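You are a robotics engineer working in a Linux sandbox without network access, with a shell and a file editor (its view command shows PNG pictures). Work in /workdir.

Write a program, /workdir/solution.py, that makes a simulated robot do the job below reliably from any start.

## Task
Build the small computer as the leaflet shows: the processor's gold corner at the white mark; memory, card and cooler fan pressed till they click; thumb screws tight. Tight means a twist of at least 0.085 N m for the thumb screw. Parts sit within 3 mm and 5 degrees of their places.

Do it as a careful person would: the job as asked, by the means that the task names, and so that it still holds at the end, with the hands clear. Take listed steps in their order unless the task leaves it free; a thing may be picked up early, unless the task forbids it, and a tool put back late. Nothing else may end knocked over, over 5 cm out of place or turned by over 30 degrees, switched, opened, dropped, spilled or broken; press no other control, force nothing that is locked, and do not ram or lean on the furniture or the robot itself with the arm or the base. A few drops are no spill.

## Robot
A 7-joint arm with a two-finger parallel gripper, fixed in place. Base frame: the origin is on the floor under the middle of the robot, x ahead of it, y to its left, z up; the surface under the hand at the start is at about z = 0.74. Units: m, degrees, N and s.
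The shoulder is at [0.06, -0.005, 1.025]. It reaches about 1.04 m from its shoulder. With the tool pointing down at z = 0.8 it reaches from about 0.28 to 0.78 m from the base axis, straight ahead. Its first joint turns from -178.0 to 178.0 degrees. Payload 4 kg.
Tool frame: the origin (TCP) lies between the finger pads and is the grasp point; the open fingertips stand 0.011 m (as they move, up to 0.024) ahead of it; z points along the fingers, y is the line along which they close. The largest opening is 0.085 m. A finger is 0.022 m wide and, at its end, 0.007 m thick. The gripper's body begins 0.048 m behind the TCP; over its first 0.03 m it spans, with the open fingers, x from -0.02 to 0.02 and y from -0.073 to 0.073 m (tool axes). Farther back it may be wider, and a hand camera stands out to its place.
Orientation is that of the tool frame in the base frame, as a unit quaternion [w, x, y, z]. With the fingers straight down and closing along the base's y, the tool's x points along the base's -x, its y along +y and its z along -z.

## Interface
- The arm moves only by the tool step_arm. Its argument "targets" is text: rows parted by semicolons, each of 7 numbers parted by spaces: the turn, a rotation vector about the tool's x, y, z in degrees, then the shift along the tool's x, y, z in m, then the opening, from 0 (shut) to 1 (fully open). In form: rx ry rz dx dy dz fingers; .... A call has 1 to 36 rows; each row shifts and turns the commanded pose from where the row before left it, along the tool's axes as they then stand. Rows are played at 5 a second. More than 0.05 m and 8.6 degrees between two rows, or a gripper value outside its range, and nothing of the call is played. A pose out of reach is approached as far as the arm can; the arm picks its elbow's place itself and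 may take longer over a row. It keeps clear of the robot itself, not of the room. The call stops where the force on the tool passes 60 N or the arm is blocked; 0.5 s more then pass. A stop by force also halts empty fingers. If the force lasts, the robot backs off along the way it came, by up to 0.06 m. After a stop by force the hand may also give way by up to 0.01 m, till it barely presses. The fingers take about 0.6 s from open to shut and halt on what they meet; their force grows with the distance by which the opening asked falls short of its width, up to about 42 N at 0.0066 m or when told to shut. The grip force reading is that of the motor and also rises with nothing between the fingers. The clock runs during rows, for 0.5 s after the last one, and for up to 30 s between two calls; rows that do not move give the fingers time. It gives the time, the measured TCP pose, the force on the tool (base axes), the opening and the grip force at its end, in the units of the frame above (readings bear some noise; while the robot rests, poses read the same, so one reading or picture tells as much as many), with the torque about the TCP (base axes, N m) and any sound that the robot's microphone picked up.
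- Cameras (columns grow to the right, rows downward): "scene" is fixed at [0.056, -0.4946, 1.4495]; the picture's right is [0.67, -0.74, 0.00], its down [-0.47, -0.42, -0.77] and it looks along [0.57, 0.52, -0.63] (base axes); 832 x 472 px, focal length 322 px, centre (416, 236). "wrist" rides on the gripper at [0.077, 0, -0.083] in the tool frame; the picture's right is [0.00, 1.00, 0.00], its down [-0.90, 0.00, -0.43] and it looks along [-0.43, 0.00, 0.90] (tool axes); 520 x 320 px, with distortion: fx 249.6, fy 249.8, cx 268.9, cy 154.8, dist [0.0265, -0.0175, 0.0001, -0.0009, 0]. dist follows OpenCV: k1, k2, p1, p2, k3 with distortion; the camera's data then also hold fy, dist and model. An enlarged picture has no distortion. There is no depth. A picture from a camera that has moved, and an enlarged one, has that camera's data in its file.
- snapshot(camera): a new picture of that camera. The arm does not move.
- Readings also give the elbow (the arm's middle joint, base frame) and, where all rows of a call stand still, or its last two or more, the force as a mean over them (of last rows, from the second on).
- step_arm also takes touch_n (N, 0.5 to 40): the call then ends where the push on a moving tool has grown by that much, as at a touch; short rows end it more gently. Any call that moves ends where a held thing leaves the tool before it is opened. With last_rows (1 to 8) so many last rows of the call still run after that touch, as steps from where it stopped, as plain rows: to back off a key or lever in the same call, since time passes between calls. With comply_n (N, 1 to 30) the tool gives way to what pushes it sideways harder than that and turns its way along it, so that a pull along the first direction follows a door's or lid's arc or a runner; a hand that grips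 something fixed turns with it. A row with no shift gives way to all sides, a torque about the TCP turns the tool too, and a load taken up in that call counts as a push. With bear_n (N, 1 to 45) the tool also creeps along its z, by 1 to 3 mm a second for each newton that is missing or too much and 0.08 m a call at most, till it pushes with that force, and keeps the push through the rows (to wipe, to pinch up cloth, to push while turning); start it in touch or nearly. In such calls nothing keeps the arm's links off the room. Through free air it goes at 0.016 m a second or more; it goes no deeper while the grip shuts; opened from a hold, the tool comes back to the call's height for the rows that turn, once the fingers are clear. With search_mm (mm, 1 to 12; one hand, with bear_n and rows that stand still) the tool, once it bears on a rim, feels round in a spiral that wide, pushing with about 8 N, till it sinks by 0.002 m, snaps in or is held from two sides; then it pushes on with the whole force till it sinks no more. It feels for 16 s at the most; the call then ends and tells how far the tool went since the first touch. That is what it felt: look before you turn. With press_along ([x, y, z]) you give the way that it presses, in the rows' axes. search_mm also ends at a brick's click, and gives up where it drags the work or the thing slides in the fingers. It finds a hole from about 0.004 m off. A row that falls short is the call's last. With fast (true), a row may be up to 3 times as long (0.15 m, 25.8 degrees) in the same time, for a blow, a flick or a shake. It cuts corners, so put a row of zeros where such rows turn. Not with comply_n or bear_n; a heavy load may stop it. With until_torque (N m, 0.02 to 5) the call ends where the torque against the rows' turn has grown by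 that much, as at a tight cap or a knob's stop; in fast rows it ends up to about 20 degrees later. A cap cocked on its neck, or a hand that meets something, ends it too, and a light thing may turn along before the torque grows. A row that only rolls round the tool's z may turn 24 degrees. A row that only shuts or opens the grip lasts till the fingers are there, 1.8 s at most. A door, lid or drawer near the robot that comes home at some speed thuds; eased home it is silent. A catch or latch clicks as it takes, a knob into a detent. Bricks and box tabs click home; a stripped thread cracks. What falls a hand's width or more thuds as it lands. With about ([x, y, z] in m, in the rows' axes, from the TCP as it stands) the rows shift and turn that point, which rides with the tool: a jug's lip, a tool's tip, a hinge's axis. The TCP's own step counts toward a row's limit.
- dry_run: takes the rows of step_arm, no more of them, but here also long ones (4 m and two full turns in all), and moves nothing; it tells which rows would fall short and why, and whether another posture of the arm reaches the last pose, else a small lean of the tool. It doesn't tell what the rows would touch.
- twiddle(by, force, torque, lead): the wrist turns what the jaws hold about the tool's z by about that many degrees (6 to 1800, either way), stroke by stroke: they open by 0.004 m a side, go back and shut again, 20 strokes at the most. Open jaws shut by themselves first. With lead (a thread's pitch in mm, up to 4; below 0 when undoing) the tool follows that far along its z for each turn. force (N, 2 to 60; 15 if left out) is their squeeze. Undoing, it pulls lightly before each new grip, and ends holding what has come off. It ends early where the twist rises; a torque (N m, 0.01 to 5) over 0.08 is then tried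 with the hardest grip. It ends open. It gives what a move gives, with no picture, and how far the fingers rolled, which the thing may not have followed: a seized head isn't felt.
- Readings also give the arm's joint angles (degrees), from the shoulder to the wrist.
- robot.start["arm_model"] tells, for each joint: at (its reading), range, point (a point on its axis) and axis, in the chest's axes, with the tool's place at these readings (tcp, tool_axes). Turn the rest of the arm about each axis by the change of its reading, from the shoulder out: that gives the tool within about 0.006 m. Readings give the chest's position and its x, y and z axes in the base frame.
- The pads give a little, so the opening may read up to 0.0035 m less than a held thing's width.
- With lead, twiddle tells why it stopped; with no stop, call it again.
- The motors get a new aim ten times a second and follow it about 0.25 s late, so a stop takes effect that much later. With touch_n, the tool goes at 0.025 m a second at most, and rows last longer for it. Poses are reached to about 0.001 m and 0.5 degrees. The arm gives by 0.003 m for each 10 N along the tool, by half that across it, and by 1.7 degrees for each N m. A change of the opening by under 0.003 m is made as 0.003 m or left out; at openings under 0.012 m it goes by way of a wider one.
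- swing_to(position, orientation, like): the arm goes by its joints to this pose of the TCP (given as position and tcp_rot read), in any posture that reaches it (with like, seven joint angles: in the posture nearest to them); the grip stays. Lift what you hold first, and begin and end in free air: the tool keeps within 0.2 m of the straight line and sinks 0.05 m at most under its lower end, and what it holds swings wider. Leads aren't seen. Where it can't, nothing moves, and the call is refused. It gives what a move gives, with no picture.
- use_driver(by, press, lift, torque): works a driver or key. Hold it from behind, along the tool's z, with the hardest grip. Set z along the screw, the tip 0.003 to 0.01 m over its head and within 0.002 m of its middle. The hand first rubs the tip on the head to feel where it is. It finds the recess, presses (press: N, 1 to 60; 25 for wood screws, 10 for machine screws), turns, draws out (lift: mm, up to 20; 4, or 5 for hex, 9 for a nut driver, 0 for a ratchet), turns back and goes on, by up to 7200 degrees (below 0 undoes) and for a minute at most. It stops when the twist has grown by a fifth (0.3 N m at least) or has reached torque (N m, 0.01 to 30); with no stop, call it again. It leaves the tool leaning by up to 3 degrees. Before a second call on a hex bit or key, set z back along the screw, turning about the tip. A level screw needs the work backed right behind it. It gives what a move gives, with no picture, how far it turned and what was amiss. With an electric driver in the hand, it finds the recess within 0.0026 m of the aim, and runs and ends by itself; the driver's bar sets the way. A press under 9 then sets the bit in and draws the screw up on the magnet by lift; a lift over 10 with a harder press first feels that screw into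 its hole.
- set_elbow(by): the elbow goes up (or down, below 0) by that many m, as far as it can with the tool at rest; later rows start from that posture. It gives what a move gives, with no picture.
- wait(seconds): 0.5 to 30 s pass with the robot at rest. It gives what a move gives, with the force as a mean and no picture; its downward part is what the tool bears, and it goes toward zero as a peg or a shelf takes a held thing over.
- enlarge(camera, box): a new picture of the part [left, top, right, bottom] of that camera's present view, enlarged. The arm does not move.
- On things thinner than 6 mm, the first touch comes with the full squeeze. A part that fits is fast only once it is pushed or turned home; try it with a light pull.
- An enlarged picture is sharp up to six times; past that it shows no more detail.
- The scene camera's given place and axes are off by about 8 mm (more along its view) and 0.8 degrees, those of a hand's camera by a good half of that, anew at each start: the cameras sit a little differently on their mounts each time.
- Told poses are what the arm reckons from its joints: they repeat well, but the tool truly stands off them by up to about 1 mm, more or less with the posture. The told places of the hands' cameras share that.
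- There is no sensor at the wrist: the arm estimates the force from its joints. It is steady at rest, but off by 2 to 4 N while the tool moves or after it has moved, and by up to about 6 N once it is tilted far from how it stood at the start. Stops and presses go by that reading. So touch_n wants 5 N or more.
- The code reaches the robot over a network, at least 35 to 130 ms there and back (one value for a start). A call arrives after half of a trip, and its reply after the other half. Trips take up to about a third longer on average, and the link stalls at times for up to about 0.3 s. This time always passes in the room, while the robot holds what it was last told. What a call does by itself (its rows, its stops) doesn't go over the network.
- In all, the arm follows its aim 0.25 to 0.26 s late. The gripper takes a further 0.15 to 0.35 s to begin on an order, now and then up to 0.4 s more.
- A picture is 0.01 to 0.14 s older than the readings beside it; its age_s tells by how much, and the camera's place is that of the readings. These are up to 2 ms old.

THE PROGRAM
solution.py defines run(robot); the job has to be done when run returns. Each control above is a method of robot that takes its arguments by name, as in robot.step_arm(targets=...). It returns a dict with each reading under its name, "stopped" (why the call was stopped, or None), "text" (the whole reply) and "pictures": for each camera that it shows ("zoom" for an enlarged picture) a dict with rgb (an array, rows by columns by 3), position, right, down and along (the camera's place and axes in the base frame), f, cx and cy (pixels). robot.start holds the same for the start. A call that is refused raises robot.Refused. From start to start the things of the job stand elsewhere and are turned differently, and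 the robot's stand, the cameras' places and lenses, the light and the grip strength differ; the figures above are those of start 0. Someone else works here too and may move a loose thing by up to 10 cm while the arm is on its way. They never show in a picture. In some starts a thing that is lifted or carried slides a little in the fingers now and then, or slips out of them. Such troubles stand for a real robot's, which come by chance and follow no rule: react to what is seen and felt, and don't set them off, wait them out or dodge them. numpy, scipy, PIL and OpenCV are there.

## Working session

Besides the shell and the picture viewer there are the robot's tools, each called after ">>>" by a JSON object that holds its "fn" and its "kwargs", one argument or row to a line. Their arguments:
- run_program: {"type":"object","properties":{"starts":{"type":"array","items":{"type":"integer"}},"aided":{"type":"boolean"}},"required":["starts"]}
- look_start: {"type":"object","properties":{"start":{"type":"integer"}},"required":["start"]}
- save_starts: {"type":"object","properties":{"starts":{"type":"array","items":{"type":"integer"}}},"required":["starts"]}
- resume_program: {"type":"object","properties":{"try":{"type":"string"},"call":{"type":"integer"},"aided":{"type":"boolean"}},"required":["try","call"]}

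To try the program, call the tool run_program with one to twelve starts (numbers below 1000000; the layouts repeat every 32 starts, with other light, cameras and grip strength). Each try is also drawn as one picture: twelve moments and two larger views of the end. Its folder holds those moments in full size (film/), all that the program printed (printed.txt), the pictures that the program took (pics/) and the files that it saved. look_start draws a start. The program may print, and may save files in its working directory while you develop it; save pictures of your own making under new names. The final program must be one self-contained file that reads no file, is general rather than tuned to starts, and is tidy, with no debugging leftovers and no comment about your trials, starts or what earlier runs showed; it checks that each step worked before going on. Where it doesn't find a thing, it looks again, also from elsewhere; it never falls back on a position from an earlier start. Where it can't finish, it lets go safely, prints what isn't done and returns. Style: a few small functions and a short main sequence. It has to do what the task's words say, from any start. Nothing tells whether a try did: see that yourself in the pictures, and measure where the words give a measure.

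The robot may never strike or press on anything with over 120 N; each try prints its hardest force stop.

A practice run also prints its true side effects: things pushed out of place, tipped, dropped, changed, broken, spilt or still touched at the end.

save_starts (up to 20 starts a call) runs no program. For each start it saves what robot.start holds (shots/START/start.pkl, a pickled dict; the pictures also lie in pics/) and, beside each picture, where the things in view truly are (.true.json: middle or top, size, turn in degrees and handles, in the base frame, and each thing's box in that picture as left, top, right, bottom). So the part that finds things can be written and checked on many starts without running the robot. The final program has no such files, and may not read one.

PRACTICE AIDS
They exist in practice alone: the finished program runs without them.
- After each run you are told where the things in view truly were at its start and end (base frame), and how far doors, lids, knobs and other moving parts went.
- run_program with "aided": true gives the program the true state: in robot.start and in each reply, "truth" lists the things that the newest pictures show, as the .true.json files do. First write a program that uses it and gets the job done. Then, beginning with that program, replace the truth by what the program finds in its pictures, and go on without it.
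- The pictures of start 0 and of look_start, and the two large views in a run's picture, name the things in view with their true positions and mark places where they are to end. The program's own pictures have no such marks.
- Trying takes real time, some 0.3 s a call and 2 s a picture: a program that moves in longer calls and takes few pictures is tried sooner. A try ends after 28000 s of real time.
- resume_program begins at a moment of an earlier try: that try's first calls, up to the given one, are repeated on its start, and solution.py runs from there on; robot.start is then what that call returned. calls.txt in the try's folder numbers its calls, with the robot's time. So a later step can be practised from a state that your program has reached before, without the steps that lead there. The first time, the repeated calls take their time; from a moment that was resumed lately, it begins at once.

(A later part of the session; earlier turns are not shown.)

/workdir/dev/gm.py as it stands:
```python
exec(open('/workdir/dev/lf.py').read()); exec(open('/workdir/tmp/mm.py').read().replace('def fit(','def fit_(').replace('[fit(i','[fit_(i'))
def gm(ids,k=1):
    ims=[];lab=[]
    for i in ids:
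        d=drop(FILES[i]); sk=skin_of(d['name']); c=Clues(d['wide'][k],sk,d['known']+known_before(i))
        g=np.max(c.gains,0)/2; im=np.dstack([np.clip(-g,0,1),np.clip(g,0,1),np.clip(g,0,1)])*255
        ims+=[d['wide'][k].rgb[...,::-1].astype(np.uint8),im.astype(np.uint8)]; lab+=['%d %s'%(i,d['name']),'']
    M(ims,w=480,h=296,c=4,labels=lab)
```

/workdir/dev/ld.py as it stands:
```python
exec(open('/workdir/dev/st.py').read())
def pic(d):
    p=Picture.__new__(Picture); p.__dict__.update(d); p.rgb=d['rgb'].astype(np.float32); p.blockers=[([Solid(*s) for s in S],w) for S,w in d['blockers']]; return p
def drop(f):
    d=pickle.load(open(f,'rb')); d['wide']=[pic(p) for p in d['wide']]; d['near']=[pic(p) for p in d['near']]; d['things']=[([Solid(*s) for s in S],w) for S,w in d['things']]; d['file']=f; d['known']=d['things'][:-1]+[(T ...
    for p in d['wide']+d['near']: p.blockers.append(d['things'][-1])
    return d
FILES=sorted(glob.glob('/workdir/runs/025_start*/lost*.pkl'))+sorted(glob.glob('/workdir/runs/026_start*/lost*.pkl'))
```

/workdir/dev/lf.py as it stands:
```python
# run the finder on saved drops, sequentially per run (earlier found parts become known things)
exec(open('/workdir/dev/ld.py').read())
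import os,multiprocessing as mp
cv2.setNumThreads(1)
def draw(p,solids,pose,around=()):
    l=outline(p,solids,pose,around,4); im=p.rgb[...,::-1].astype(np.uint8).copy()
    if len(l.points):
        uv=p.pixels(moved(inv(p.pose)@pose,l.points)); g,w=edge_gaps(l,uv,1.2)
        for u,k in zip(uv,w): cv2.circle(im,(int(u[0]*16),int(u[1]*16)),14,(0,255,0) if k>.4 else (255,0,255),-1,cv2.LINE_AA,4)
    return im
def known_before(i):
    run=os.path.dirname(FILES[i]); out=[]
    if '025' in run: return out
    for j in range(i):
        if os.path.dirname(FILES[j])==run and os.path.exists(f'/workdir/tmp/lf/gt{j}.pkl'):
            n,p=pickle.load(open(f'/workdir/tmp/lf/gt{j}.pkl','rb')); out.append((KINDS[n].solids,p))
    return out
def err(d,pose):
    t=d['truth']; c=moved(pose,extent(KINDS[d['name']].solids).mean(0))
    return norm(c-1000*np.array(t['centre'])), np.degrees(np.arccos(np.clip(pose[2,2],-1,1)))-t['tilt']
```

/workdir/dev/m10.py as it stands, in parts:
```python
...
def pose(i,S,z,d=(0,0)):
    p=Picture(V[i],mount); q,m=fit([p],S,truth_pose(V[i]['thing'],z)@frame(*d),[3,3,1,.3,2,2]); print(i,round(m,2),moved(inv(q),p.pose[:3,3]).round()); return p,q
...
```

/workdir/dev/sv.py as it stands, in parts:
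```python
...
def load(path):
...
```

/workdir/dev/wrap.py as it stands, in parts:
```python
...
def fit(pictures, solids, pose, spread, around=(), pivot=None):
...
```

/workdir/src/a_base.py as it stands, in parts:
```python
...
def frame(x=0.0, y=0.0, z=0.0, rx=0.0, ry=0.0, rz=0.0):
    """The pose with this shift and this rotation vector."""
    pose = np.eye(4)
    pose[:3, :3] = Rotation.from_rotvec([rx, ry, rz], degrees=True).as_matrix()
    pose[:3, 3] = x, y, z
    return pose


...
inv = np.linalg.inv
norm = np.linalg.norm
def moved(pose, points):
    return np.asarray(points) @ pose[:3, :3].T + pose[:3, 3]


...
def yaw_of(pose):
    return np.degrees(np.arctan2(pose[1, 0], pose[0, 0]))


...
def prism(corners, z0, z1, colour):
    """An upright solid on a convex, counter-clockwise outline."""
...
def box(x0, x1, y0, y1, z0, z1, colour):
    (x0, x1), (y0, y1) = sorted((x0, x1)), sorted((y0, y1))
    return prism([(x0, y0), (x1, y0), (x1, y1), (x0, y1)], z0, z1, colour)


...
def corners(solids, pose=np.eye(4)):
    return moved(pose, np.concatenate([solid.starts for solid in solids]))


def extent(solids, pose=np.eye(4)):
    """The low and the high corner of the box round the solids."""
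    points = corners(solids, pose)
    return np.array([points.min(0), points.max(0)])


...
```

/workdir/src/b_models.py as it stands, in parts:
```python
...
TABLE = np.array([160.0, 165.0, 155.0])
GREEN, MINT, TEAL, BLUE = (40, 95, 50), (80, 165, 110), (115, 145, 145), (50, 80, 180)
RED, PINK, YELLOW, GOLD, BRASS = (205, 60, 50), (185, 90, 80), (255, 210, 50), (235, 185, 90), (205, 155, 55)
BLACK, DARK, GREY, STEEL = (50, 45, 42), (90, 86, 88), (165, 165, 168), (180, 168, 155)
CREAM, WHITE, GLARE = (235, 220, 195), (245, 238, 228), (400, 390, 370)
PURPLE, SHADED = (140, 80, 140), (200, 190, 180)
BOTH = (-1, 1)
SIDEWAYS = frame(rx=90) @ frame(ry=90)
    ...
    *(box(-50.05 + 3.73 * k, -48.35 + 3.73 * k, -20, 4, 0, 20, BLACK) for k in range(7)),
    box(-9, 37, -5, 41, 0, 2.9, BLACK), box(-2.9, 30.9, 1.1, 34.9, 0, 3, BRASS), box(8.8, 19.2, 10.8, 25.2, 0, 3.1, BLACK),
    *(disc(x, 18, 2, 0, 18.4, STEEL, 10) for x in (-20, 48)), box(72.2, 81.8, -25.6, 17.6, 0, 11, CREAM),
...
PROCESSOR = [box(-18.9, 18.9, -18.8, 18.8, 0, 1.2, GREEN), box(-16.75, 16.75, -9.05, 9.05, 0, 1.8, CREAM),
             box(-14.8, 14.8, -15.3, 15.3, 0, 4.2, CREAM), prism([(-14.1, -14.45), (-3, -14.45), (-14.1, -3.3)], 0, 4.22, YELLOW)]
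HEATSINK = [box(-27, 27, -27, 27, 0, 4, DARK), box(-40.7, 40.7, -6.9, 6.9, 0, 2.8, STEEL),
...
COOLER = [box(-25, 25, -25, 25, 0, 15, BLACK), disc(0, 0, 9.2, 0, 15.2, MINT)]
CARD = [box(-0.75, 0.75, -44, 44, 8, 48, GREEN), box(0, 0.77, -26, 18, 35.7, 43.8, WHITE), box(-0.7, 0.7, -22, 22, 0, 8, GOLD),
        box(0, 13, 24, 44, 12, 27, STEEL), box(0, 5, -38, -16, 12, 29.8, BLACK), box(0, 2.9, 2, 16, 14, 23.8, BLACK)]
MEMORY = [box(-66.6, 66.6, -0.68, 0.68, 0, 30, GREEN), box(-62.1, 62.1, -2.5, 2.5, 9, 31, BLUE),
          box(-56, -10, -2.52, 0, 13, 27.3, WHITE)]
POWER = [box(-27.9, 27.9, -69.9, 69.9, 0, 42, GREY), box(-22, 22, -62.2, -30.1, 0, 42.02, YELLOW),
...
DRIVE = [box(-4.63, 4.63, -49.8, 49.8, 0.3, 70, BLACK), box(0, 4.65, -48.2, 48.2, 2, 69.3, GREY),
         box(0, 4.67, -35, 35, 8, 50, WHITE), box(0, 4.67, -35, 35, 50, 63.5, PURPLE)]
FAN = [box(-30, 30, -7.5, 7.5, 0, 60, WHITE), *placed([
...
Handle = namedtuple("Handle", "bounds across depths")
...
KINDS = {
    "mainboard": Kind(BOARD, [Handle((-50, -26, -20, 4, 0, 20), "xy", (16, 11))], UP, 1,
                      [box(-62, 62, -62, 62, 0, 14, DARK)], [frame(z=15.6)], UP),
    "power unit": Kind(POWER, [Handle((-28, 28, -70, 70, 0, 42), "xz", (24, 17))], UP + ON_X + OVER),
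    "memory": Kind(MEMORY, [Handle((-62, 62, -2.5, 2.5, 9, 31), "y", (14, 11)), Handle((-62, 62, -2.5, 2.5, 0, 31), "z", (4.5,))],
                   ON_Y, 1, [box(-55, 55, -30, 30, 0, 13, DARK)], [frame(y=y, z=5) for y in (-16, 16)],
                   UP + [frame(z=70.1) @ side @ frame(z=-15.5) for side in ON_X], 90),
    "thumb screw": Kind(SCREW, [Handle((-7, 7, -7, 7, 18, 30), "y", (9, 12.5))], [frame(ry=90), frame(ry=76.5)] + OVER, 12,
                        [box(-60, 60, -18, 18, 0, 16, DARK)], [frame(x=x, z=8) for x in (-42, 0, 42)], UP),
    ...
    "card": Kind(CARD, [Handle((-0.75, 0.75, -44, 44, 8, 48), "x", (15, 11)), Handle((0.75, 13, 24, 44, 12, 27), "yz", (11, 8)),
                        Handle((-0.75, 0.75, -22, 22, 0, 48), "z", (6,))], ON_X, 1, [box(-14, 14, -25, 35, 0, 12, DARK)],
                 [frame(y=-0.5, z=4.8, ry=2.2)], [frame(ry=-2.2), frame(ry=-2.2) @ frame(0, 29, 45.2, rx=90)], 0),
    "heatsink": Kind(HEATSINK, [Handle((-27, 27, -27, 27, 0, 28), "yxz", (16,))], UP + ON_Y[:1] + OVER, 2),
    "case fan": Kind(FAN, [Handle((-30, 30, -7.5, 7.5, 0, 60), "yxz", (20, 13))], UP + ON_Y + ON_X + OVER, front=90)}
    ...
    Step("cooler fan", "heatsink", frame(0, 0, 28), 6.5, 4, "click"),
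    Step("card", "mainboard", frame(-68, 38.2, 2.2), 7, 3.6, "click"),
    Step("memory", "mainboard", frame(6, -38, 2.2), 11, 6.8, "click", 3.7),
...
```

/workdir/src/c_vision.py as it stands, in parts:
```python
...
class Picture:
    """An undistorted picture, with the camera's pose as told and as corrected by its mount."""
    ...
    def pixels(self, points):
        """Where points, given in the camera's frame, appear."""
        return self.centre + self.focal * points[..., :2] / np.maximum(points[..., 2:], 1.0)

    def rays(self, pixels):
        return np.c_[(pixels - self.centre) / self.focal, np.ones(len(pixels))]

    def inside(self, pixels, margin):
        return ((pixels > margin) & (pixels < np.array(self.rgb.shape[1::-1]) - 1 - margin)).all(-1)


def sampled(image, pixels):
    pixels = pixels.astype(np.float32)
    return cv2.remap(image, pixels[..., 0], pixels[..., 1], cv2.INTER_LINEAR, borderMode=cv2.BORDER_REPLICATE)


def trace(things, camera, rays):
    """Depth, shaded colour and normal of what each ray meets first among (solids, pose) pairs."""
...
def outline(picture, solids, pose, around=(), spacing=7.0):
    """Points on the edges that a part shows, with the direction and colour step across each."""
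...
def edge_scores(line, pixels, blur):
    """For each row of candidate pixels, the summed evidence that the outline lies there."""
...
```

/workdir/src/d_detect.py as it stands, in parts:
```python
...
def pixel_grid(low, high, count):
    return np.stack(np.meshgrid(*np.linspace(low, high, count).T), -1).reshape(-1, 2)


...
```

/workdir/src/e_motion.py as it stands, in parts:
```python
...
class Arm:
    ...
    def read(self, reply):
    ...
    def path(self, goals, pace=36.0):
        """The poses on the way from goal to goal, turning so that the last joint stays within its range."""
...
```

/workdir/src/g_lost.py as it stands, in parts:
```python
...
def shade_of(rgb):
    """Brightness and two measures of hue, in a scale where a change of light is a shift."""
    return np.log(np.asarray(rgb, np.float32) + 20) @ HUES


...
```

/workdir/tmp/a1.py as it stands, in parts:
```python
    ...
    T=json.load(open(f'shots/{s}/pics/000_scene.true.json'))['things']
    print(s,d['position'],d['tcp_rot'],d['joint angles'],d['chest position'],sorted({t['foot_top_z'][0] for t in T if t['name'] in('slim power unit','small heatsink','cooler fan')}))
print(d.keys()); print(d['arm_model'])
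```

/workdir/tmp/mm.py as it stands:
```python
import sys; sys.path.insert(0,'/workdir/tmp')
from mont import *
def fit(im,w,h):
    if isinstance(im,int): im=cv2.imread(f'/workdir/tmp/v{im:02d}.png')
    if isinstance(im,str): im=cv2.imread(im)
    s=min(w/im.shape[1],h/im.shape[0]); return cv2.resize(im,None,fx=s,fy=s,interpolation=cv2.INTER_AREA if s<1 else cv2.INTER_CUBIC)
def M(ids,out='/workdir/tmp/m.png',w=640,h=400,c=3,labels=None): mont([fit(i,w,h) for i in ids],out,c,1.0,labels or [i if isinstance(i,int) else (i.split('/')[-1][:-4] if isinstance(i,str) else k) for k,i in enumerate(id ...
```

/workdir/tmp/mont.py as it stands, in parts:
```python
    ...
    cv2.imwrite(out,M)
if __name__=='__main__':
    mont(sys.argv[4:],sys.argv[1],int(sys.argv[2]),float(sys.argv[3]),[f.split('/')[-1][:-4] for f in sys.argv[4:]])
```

View /workdir/tmp/m.png

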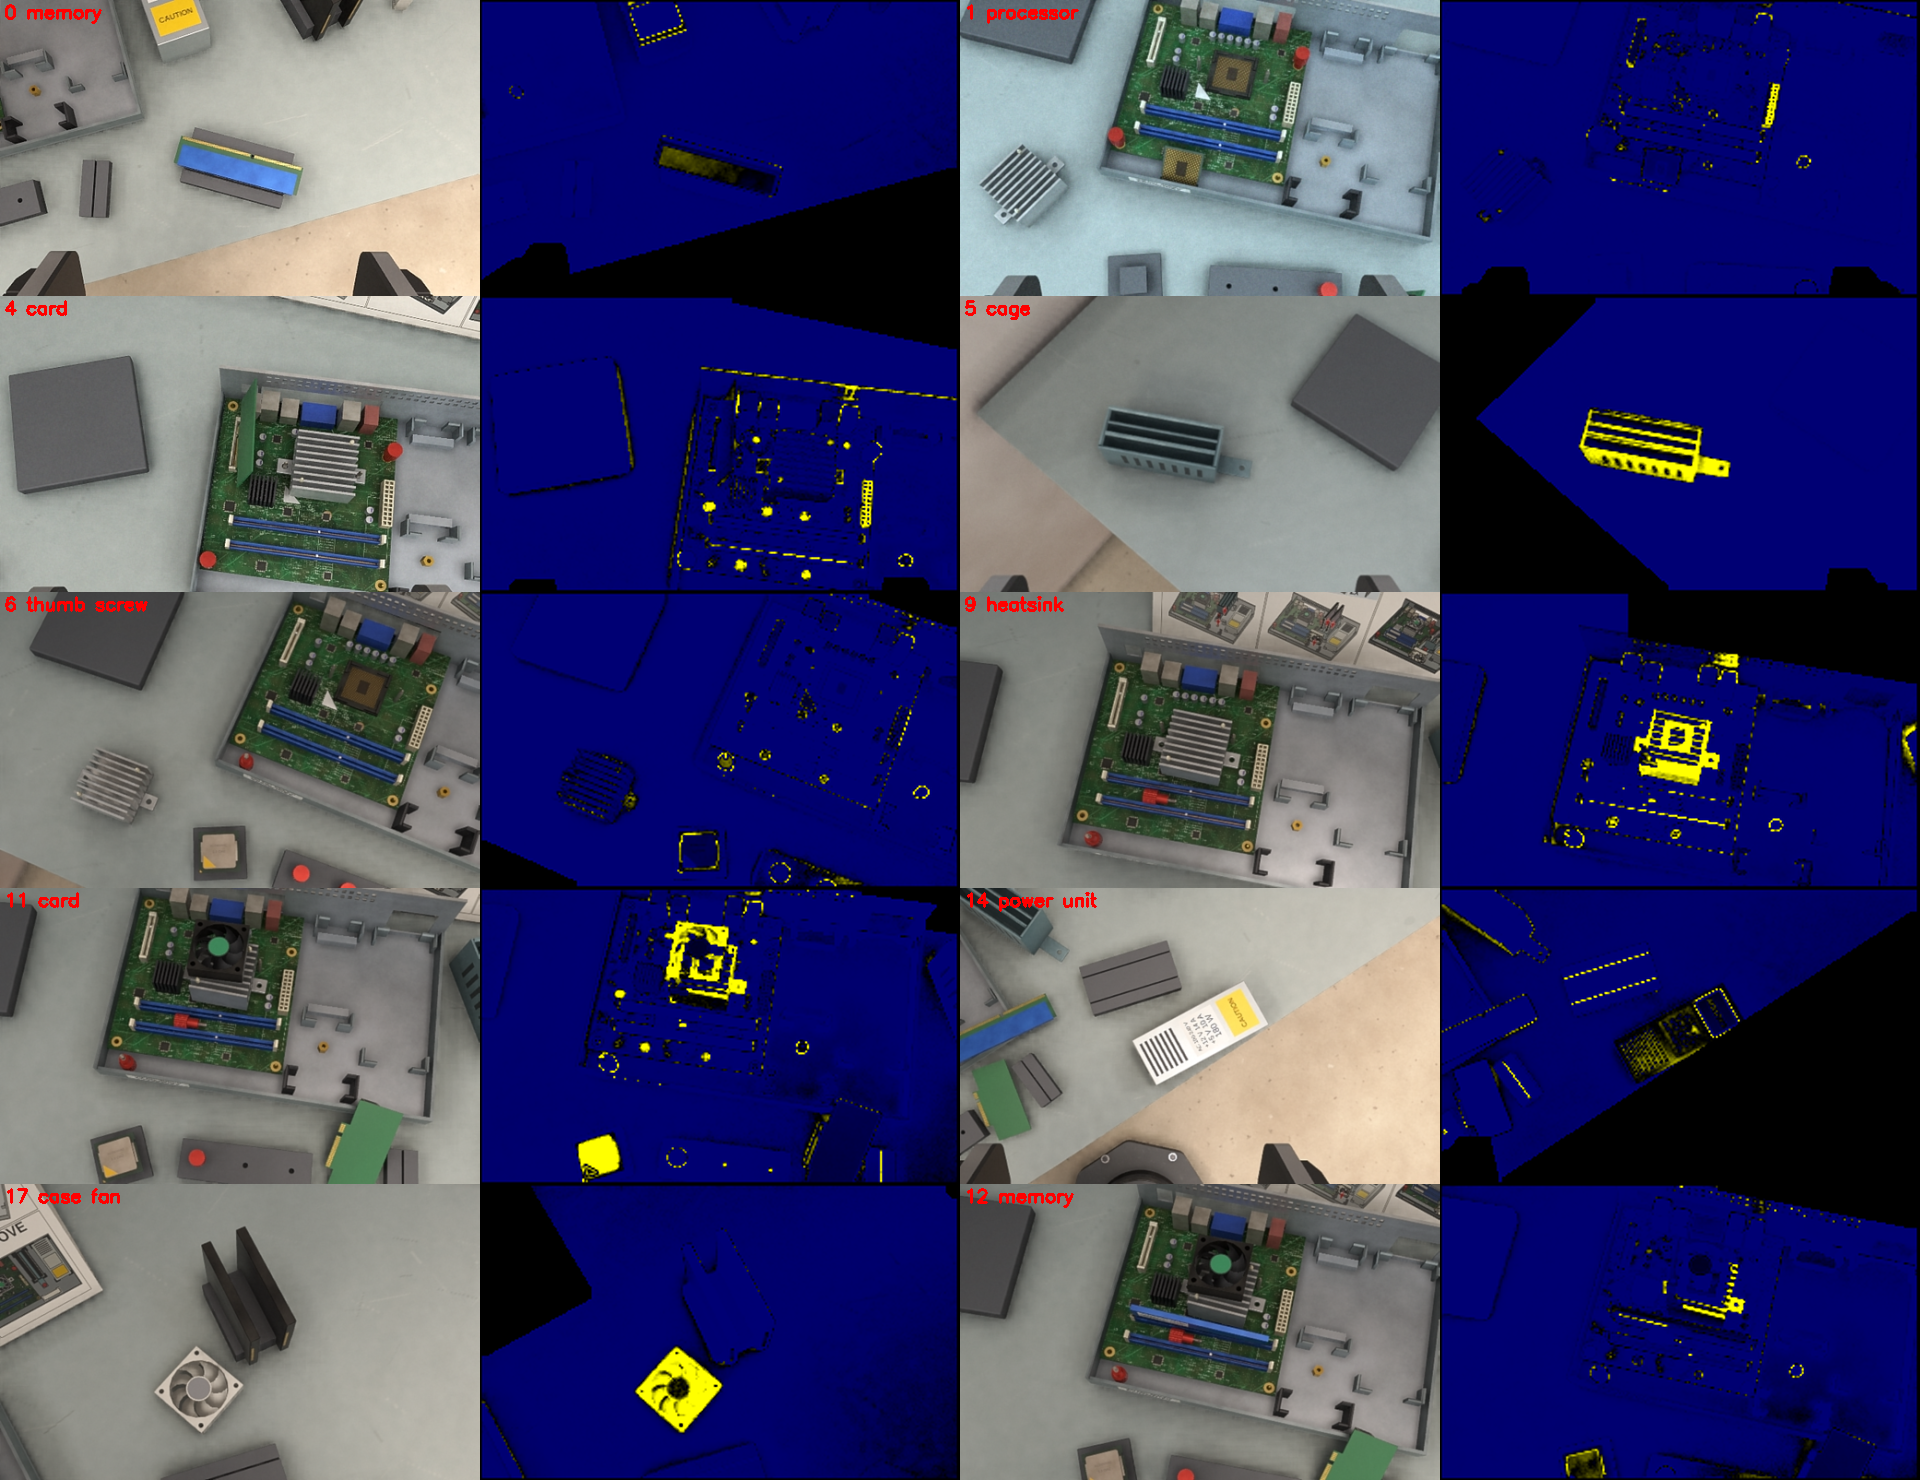

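```bash
cd /workdir && cat > dev/gt.py <<'EOF'
exec(open('/workdir/dev/lf.py').read())
def gt(i):
    d=drop(FILES[i]); t=d['truth']; n=d['name']; S=KINDS[n].solids; mid=extent(S).mean(0); c=1000*np.array(t['centre'])
    if n=='thumb screw': mid=np.array([0,0,15.])
    if n=='heatsink': mid=np.array([0,0,17.])
    cands=[]
    for az in (range(0,360,10) if 3<t['tilt']<177 else [0]):
        for spin in (range(0,360,10 if t['tilt']>3 else 4) if n!='thumb screw' else [0]):
            R=frame(rz=az)@frame(ry=t['tilt'])@frame(rz=spin); P=frame(*c)@R@frame(*-mid); cands.append(P)
    b=[box(*(np.c_[mid-500*np.array(t['size']),mid+500*np.array(t['size'])].ravel()),GREY)]
    zerr=np.array([abs(extent(b,P)[:,2]-1000*np.array(t['foot_top_z'])).sum() for P in cands])
    keep=np.argsort(zerr)[:max((zerr<zerr.min()+9).sum(),1)]
    sc=[]
    for k in keep:
        P=cands[k]; tot=0;m=0
        for p in d['near'][1::2]:
            q=Picture.__new__(Picture); q.__dict__.update(p.__dict__); q.blockers=[]
            l=outline(q,S,P,(),14)
            if len(l.points)>3: tot+=edge_scores(l,p.pixels(moved(inv(p.pose)@P,l.points))[None],4.0)[0]; m+=len(l.points)
        sc.append(tot/(m+20))
    best=[]
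    for k in keep[np.argsort(sc)[::-1][:5]]:
        P,m=fit(d['near'],S,cands[k],[2,2,2,5,5,5],d['known']); best.append((m,P))
    m,P=max(best,key=lambda b:b[0]); pickle.dump((n,P),open(f'/workdir/tmp/lf/gt{i}.pkl','wb'))
    cv2.imwrite(f'/workdir/tmp/lf/gt{i}.png',draw(d['near'][1],S,P,d['known']))
    return '%d %s m %.2f err %s yaw %.0f/%s'%(i,n[:6],m,np.array(err(d,P)).round(1),yaw_of(P),t['yaw'])
if __name__=='__main__':
    with mp.Pool(2) as pool:
        for r in pool.imap(gt,[int(a) for a in sys.argv[1:]] or range(len(FILES))): print(r,flush=True)
EOF
OMP_NUM_THREADS=1 OPENBLAS_NUM_THREADS=1 timeout 3000 python dev/gt.py > tmp/gt.log 2>&1; cat tmp/gt.log | paste - - | cut -c1-130
```

```text
0 memory m 0.59 err [ 0.3 -2.8] yaw -76/-76.0	1 proces m 0.53 err [2.8 9.3] yaw 43/-45.0
2 drive m 0.85 err [0.9 0.6] yaw 138/-38.0	3 cooler m 0.69 err [1. 1.] yaw 94/-176.0
4 card m 0.59 err [1.1 1.1] yaw -42/-42.0	5 cage m 0.59 err [1.5 0.2] yaw 74/74.0
6 thumb  m 0.80 err [ 0.5 -0.2] yaw 180/4.0	7 thumb  m 0.58 err [ 1.1 -0.9] yaw 56/46.0
8 proces m 0.51 err [0.5 0.2] yaw -18/-18.0	9 heatsi m 0.88 err [0.8 0. ] yaw -47/133.0
10 cooler m 0.69 err [0.8 0.4] yaw -44/-44.0	11 card m 0.54 err [0.4 0.1] yaw 45/45.0
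12 memory m 0.57 err [ 2.7 -7. ] yaw 136/-44.0	13 memory m 0.56 err [3.9 1.7] yaw 136/-44.0
14 power  m 0.82 err [0.6 0.8] yaw 40/40.0	15 cage m 0.82 err [0.9 0.9] yaw -33/-32.0
16 thumb  m 0.63 err [0.5 0.7] yaw 56/-130.0	17 case f m 0.91 err [0.4 0. ] yaw -28/-118.0
18 drive m 0.76 err [0.6 0.5] yaw -45/-45.0	19 drive m 0.68 err [3.3 5.1] yaw -45/-45.0
20 thumb  m 0.47 err [1.6 0.2] yaw 4/-14.0	21 thumb  m 0.48 err [2.8 0.4] yaw 129/127.0
22 proces m 0.35 err [2.5 0.6] yaw -81/-81.0	23 heatsi m 0.67 err [1.6 0.2] yaw 135/-45.0
24 cooler m 0.55 err [1.5 0.3] yaw 45/-45.0	25 card m 0.39 err [2.4 6.8] yaw -39/-41.0
26 memory m 0.62 err [1.3 1.2] yaw -40/-40.0	27 memory m 0.57 err [1.6 3. ] yaw -40/-40.0
28 power  m 0.78 err [1.8 0.6] yaw -72/-72.0	29 cage m 0.63 err [1.9 0.4] yaw -86/-86.0
30 case f m 0.75 err [2.1 0. ] yaw -135/45.0	31 drive m 0.66 err [ 2.5 -0.1] yaw -50/-49.0
32 drive m 0.74 err [2.5 0.3] yaw -45/-45.0	33 thumb  m 0.55 err [ 1.7 -0.9] yaw 13/-16.0
34 thumb  m 0.64 err [ 1.  -0.4] yaw -178/38.0	35 proces m 0.55 err [1.  0.3] yaw -19/-19.0
36 heatsi m 0.80 err [ 1.8 -0.3] yaw 127/127.0	37 cooler m 0.69 err [1.5 0.3] yaw -45/135.0
38 card m 0.41 err [0.8 0. ] yaw 45/45.0	39 memory m 0.68 err [1.4 1. ] yaw -49/-49.0
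40 memory m 0.71 err [1.5 0.8] yaw -49/-49.0	41 power  m 0.89 err [1.1 0.2] yaw 133/133.0
42 cage m 0.63 err [ 1.6 -0.2] yaw -134/-134.0	43 thumb  m 0.75 err [ 1.3 -0.3] yaw 178/-32.0
44 case f m 0.79 err [ 2.4 -0.2] yaw -149/-149.0	45 drive m 0.77 err [0.9 0.4] yaw -45/-45.0
46 drive m 0.63 err [ 0.9 -0.8] yaw -46/-45.0	47 thumb  m 0.70 err [1.  0.1] yaw -2/-17.0
48 thumb  m 0.64 err [ 0.7 -0.8] yaw -34/-27.0	49 proces m 0.54 err [0.7 0.4] yaw -48/-48.0
50 heatsi m 0.85 err [1.4 0.3] yaw 135/135.0	51 cooler m 0.43 err [1.4 5.5] yaw 13/-169.0
52 card m 0.36 err [ 1.4 -9.4] yaw -91/0.0	53 memory m 0.77 err [1.  0.4] yaw -50/-50.0
54 memory m 0.80 err [1.1 0.3] yaw -50/-50.0	55 power  m 0.87 err [0.5 0.2] yaw -42/-42.0
56 cage m 0.76 err [ 0.3 -0.5] yaw -121/-121.0	57 thumb  m 0.60 err [0.7 0.4] yaw -83/-87.0
58 case f m 0.88 err [0.5 0. ] yaw 100/-80.0	59 drive m 0.79 err [0.8 0.9] yaw -46/-46.0
60 drive m 0.73 err [1.3 1.9] yaw -46/-46.0	61 thumb  m 0.66 err [1.2 0.4] yaw -0/-16.0
62 thumb  m 0.66 err [ 0.4 -0.5] yaw -53/122.0	63 proces m 0.42 err [0.5 1.3] yaw -19/-20.0
64 heatsi m 0.81 err [ 1.3 -0.4] yaw 137/138.0	65 cooler m 0.78 err [1.1 0.5] yaw -111/-21.0
66 card m 0.45 err [1.  0.1] yaw 99/100.0	67 memory m 0.73 err [ 0.1 -0.3] yaw -45/-45.0
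68 memory m 0.66 err [ 1.2 -0.7] yaw -26/-26.0	69 power  m 0.86 err [1.  0.4] yaw 154/154.0
70 cage m 0.71 err [ 0.6 -0.6] yaw -12/-12.0	71 thumb  m 0.55 err [ 0.2 -0.2] yaw -49/122.0
72 case f m 0.74 err [1.2 0.2] yaw 70/-110.0	73 drive m 0.77 err [1.  0.1] yaw -45/-45.0
74 drive m 0.64 err [0.8 0.5] yaw 109/108.0	75 thumb  m 0.64 err [ 0.8 -0.4] yaw -180/-30.0
76 thumb  m 0.54 err [0.8 1.1] yaw -104/-90.0	77 proces m 0.24 err [1.2 1.2] yaw -37/-42.0
78 heatsi m 0.86 err [0.8 0.1] yaw 135/135.0	79 cooler m 0.69 err [0.6 0.6] yaw -135/135.0
80 card m 0.60 err [1.  1.1] yaw -20/-19.0	81 memory m 0.73 err [0.6 0.5] yaw -45/-45.0
82 memory m 0.58 err [ 0.7 -2.4] yaw -40/-40.0	83 power  m 0.84 err [0.8 0.1] yaw -43/-43.0
84 cage m 0.73 err [0.7 0.2] yaw -41/-41.0	85 thumb  m 0.48 err [ 0.8 -0.1] yaw -60/-90.0
86 case f m 0.76 err [ 1.4 -0.2] yaw 127/127.0	87 drive m 0.62 err [ 0.7 -1.2] yaw -23/-22.0
88 drive m 0.79 err [0.4 0.2] yaw -48/-48.0	
```

```bash
cd /workdir && for i in 13 19 27 40 54 60 71 85; do rm tmp/lf/gt$i.pkl; done; cat >> dev/gm.py <<'EOF'
def GT(i): return pickle.load(open(f'/workdir/tmp/lf/gt{i}.pkl','rb'))[1]
def ortho(p,P,plane,x0,x1,y0,y1,s=7,step=10):
    xs=np.arange(x0,x1,1/s); ys=np.arange(y1,y0,-1/s); g=np.stack(np.meshgrid(xs,ys),-1); pts=np.dstack([g,np.zeros(g.shape[:2])]).reshape(-1,3)
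    uv=p.pixels(moved(inv(p.pose)@P@plane,pts)).reshape(g.shape); im=cv2.remap(p.rgb,uv[...,0].astype(np.float32),uv[...,1].astype(np.float32),cv2.INTER_CUBIC)
    im=np.clip(im*(230/np.percentile(im,99.5)),0,255)[...,::-1].astype(np.uint8).copy()
    for x in range(int(np.ceil(x0/step))*step,int(x1)+1,step):
        u=int((x-x0)*s); im[::6,min(u,im.shape[1]-1)]=(0,0,255); cv2.putText(im,str(x),(u-8,im.shape[0]-3),0,0.4,(255,0,0),1)
    for y in range(int(np.ceil(y0/step))*step,int(y1)+1,step):
        v=int((y1-y)*s); im[min(v,im.shape[0]-1),::6]=(0,0,255); cv2.putText(im,str(y),(0,v+4),0,0.4,(255,0,0),1)
    return im
def best_view(d,P,plane):
    Q=P@plane; return max(d['near'],key=lambda p:abs(Q[:3,2]@(p.pose[:3,3]-Q[:3,3]))/norm(p.pose[:3,3]-Q[:3,3])**2)
EOF
python - <<'EOF' 2>&1 | cut -c1-170
exec(open('dev/gm.py').read())
ims=[]
for i in (11,66,80): d=drop(FILES[i]); P=GT(i); ims.append(ortho(best_view(d,P,SIDEWAYS),P,SIDEWAYS,-50,50,-6,54))
for i in (68,): d=drop(FILES[i]); P=GT(i); ims.append(ortho(best_view(d,P,frame(rx=90)),P,frame(y=0.7,rx=90),-70,70,-6,36,s=5))
for i in (18,59): d=drop(FILES[i]); P=GT(i); pl=frame(z=70,rz=90); ims.append(ortho(best_view(d,P,pl),P,pl,-55,55,-15,15,s=6))
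M(ims,w=700,h=420,c=3)
EOF
```

```text
(no output)
```

View /workdir/tmp/m.png

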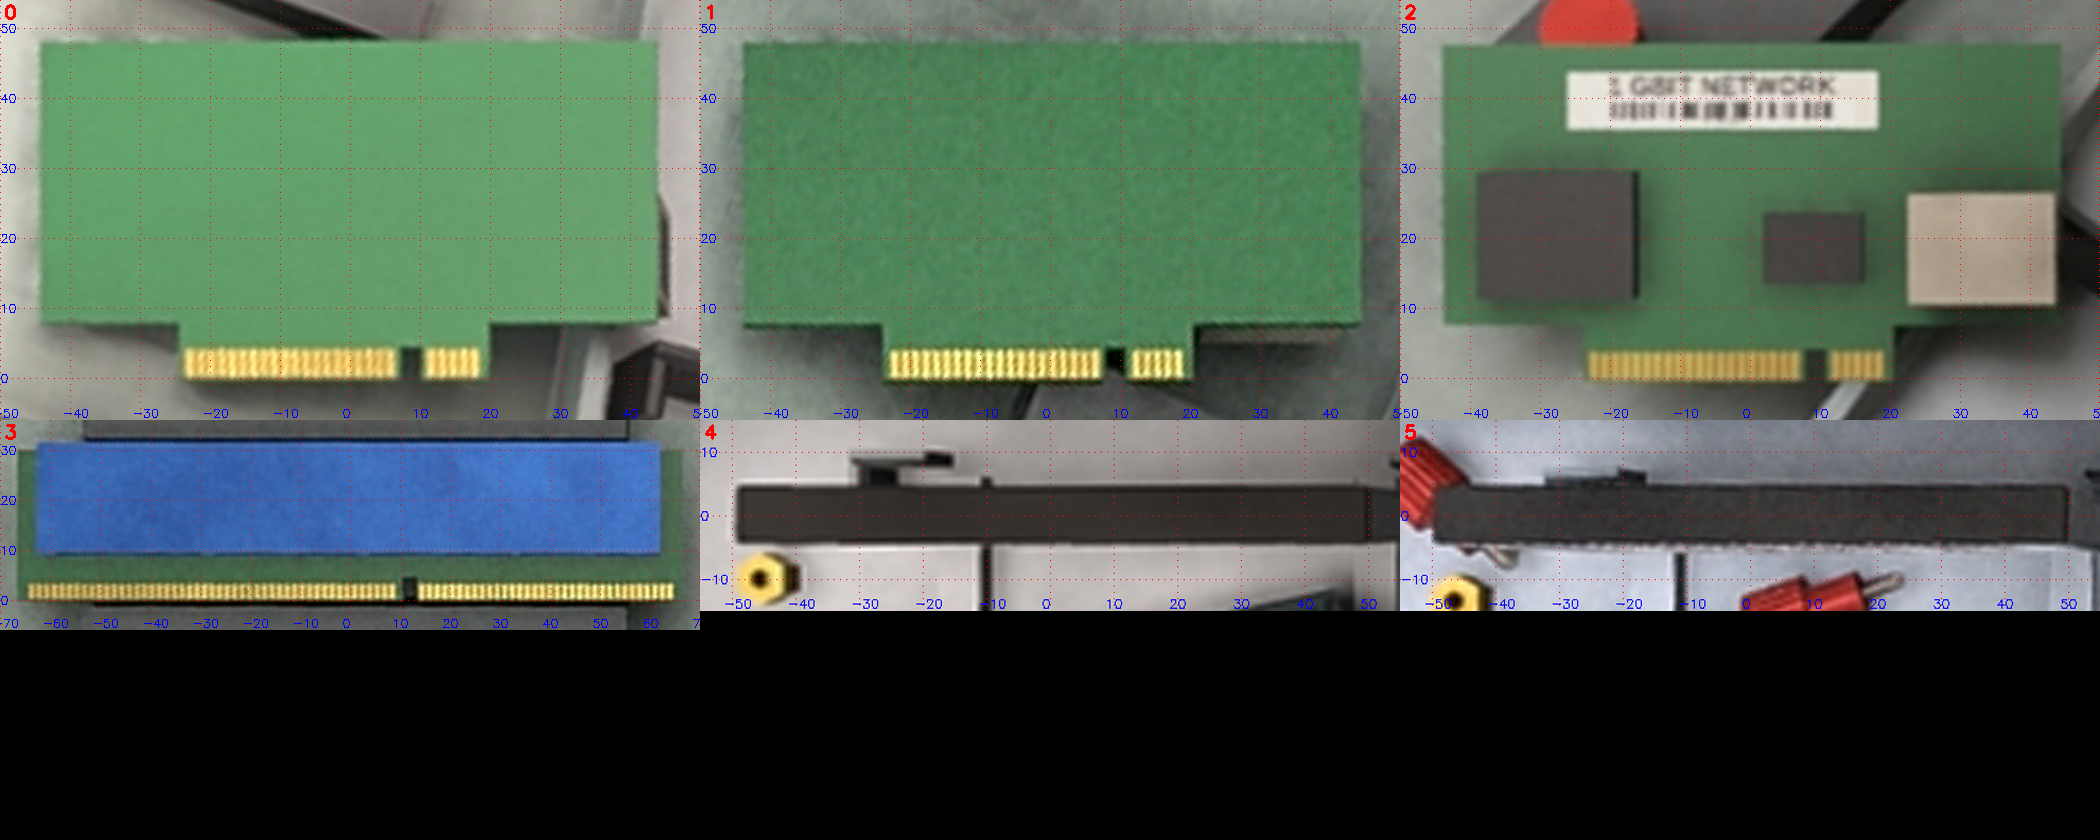

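```bash
cd /workdir && python - <<'EOF' 2>&1 | cut -c1-170
exec(open('dev/gm.py').read())
ims=[];lab=[]
for i in (18,31,74):
  for s in (1,-1):
    d=drop(FILES[i]); P=GT(i); pl=frame(y=50*s,rx=90)@frame(rz=90); Q=P@pl
    p=max(d['near'],key=lambda p:s*P[:3,1]@(p.pose[:3,3]-Q[:3,3])/norm(p.pose[:3,3]-Q[:3,3]))
    ims.append(ortho(p,P,pl,-5,75,-10,10,s=6)); lab.append('%d end %d'%(i,s))
for k in range(6):
    ims.append(cv2.imread('runs/026_start16/v%02d.png'%k)); lab.append('v%d'%k)
M(ims,w=520,h=320,c=3,labels=lab)
EOF
```

```text
(no output)
```

View /workdir/tmp/m.png

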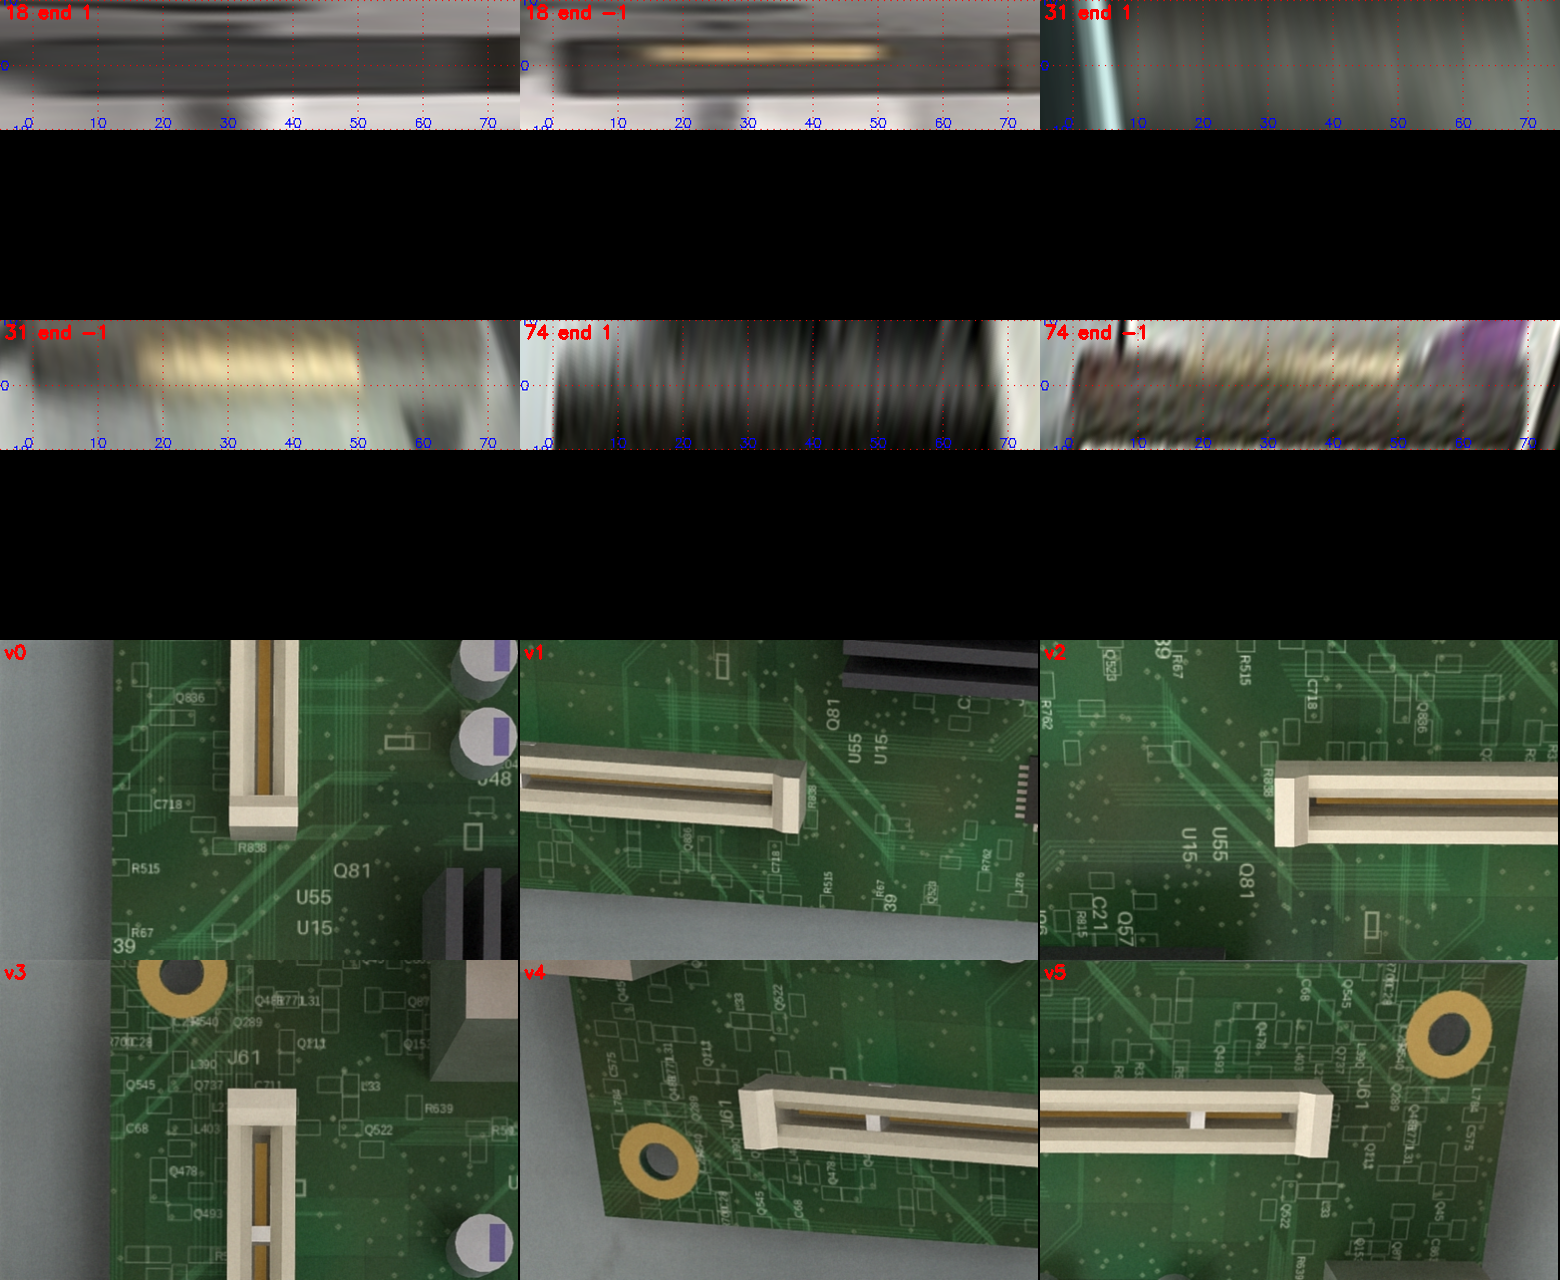

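```bash
cd /workdir && python - <<'EOF'
s=open('src/b_models.py').read()
s=s.replace('''CARD = [box(-0.75, 0.75, -44, 44, 8, 48, GREEN), box(0, 0.77, -26, 18, 35.7, 43.8, WHITE), box(-0.7, 0.7, -22, 22, 0, 8, GOLD),
''','''CARD = [box(-0.75, 0.75, -44, 44, 8, 48, LEAF), box(0, 0.77, -26, 18, 35.7, 43.8, WHITE),
        box(-0.75, 0.75, -24, 20, 0, 9, LEAF), box(-0.77, 0.77, -23.3, 19.2, 0.1, 4.2, GOLD),
''')
s=s.replace('''          box(-56, -10, -2.52, 0, 13, 27.3, WHITE)]''','''          box(-56, -10, -2.52, 0, 13, 27.3, WHITE), box(-64.6, 64.6, -0.7, 0.7, 0.2, 3.4, GOLD)]''')
s=s.replace('box(-66.6, 66.6, -0.68, 0.68, 0, 30, GREEN), box(-62.1, 62.1, -2.5, 2.5, 9, 31, BLUE)','box(-66.6, 66.6, -0.68, 0.68, 0, 30, GREEN), box(-62.1, 62.1, -2.5, 2.5, 9, 31, AZURE)')
s=s.replace('''box(0, 4.67, -35, 35, 50, 63.5, PURPLE)]''','''box(0, 4.67, -35, 35, 50, 63.5, PURPLE),
         box(-3.3, -1, -49.82, 0, 16, 50, GOLD)]''')
s=s.replace('''prism([(-14.1, -14.45), (-3, -14.45), (-14.1, -3.3)], 0, 4.22, YELLOW)]''','''prism([(-14.1, -14.45), (-3, -14.45), (-14.1, -3.3)], 0, 4.22, YELLOW),
             box(-17, 17, -17, 17, -0.02, 1, BRONZE), box(-5.2, 5.2, -7.2, 7.2, -0.04, 1, BLACK)]''')
s=s.replace('PURPLE, SHADED = (140, 80, 140), (200, 190, 180)','PURPLE, SHADED, LEAF, AZURE, BRONZE = (140, 80, 140), (200, 190, 180), (80, 140, 85), (55, 100, 190), (130, 100, 45)')
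s=s.replace('box(-2.9, 30.9, 1.1, 34.9, 0, 3, BRASS)','box(-2.9, 30.9, 1.1, 34.9, 0, 3, BRONZE)')
s=s.replace('Handle((-0.75, 0.75, -22, 22, 0, 48), "z", (6,))','Handle((-0.75, 0.75, -24, 20, 0, 48), "z", (6,))').replace('frame(-68, 38.2, 2.2)','frame(-68, 38, 2.2)')
open('src/b_models.py','w').write(s)
EOF
OMP_NUM_THREADS=1 python dev/gt.py 1 2 4 11 12 25 38 52 66 80 0 82 | paste - - | cut -c1-130
cat > dev/col.py <<'EOF'
exec(open('/workdir/dev/gm.py').read())
def one(i):
    if not os.path.exists(f'/workdir/tmp/lf/gt{i}.pkl'): return []
    d=drop(FILES[i]); n=d['name']; S=KINDS[n].solids; P=GT(i); out=[]; K=d['known']+known_before(i)
    for p in d['wide']:
        px=pixel_grid([0,0],[519,319],130); rays=p.rays(px); dep,col,nor=trace(K,p.pose,rays); bl=trace(p.blockers,p.pose,rays)[0]
        seen=shade_of(sampled(p.rgb,px[None])[0]); tb=(col==TABLE).all(1)&(bl>dep)
        tb=(abs(col-TABLE).sum(1)<1)&(bl>dep)
        if tb.sum()<500: continue
        light=np.median(seen[tb]-shade_of(col[tb]),0)
        def stats(tag,seen,col,nor,ok):
            base=(col/(0.7+0.3*nor[:,2:])).round(); 
            for c in np.unique(base[ok],axis=0):
                for up in (0,1):
                    m=ok&(base==c).all(1)&((nor[:,2]>0.6)==up)
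                    if m.sum()>25: out.append((tag,tuple(c.astype(int)),up,np.median(seen[m]-light,0),m.sum()))
        stats('scene',seen,col,nor,(bl>dep)&np.isfinite(dep))
        e=p.pixels(corners(S,inv(p.pose)@P)); px=pixel_grid(e.min(0),e.max(0),70); rays=p.rays(px); dep,col,nor=trace([(S,P)],p.pose,rays)
        ok=np.isfinite(dep)&(dep<trace(K+p.blockers,p.pose,rays)[0])&p.inside(px,1)
        stats(n,shade_of(sampled(p.rgb,px[None])[0]),col,nor,ok)
    return out
with mp.Pool(2) as pool: R=sum(pool.map(one,range(len(FILES))),[])
pickle.dump(R,open('/workdir/tmp/col.pkl','wb'))
names={tuple(v):k for k,v in globals().items() if k.isupper() and isinstance(v,tuple) and len(v)==3 and all(isinstance(x,int) for x in v)}
for key in sorted({r[:3] for r in R}):
    v=np.array([r[3] for r in R if r[:3]==key]); 
    if len(v)<5: continue
    med=np.median(v,0); rgb=np.exp(med@inv(HUES))-20
    print(key[0][:6],names.get(key[1],key[1]),'up' if key[2] else 'side',len(v),rgb.round().astype(int),'sd',(1.5*np.median(abs(v-med),0)).round(2))
EOF
OMP_NUM_THREADS=1 python dev/col.py | paste - - | column -t -s$'\t' | cut -c1-150
```

```text
1 proces m 0.43 err [2.5 6.6] yaw 137/-45.0	2 drive m 0.86 err [ 0.9 -0.6] yaw 140/-38.0
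4 card m 0.72 err [1.2 0.3] yaw -42/-42.0	11 card m 0.71 err [ 0.4 -0. ] yaw 45/45.0
12 memory m 0.78 err [ 0.4 -0.2] yaw -44/-44.0	25 card m 0.51 err [2.1 2.2] yaw -41/-41.0
38 card m 0.59 err [ 1.  -0.1] yaw 45/45.0	52 card m 0.57 err [0.2 0.3] yaw 2/0.0
66 card m 0.61 err [1.  0.1] yaw 99/100.0	80 card m 0.71 err [0.9 1. ] yaw -19/-19.0
0 memory m 0.83 err [0.3 1. ] yaw -76/-76.0	82 memory m 0.63 err [ 1.  -0.2] yaw -40/-40.0bash: column: command not found
```

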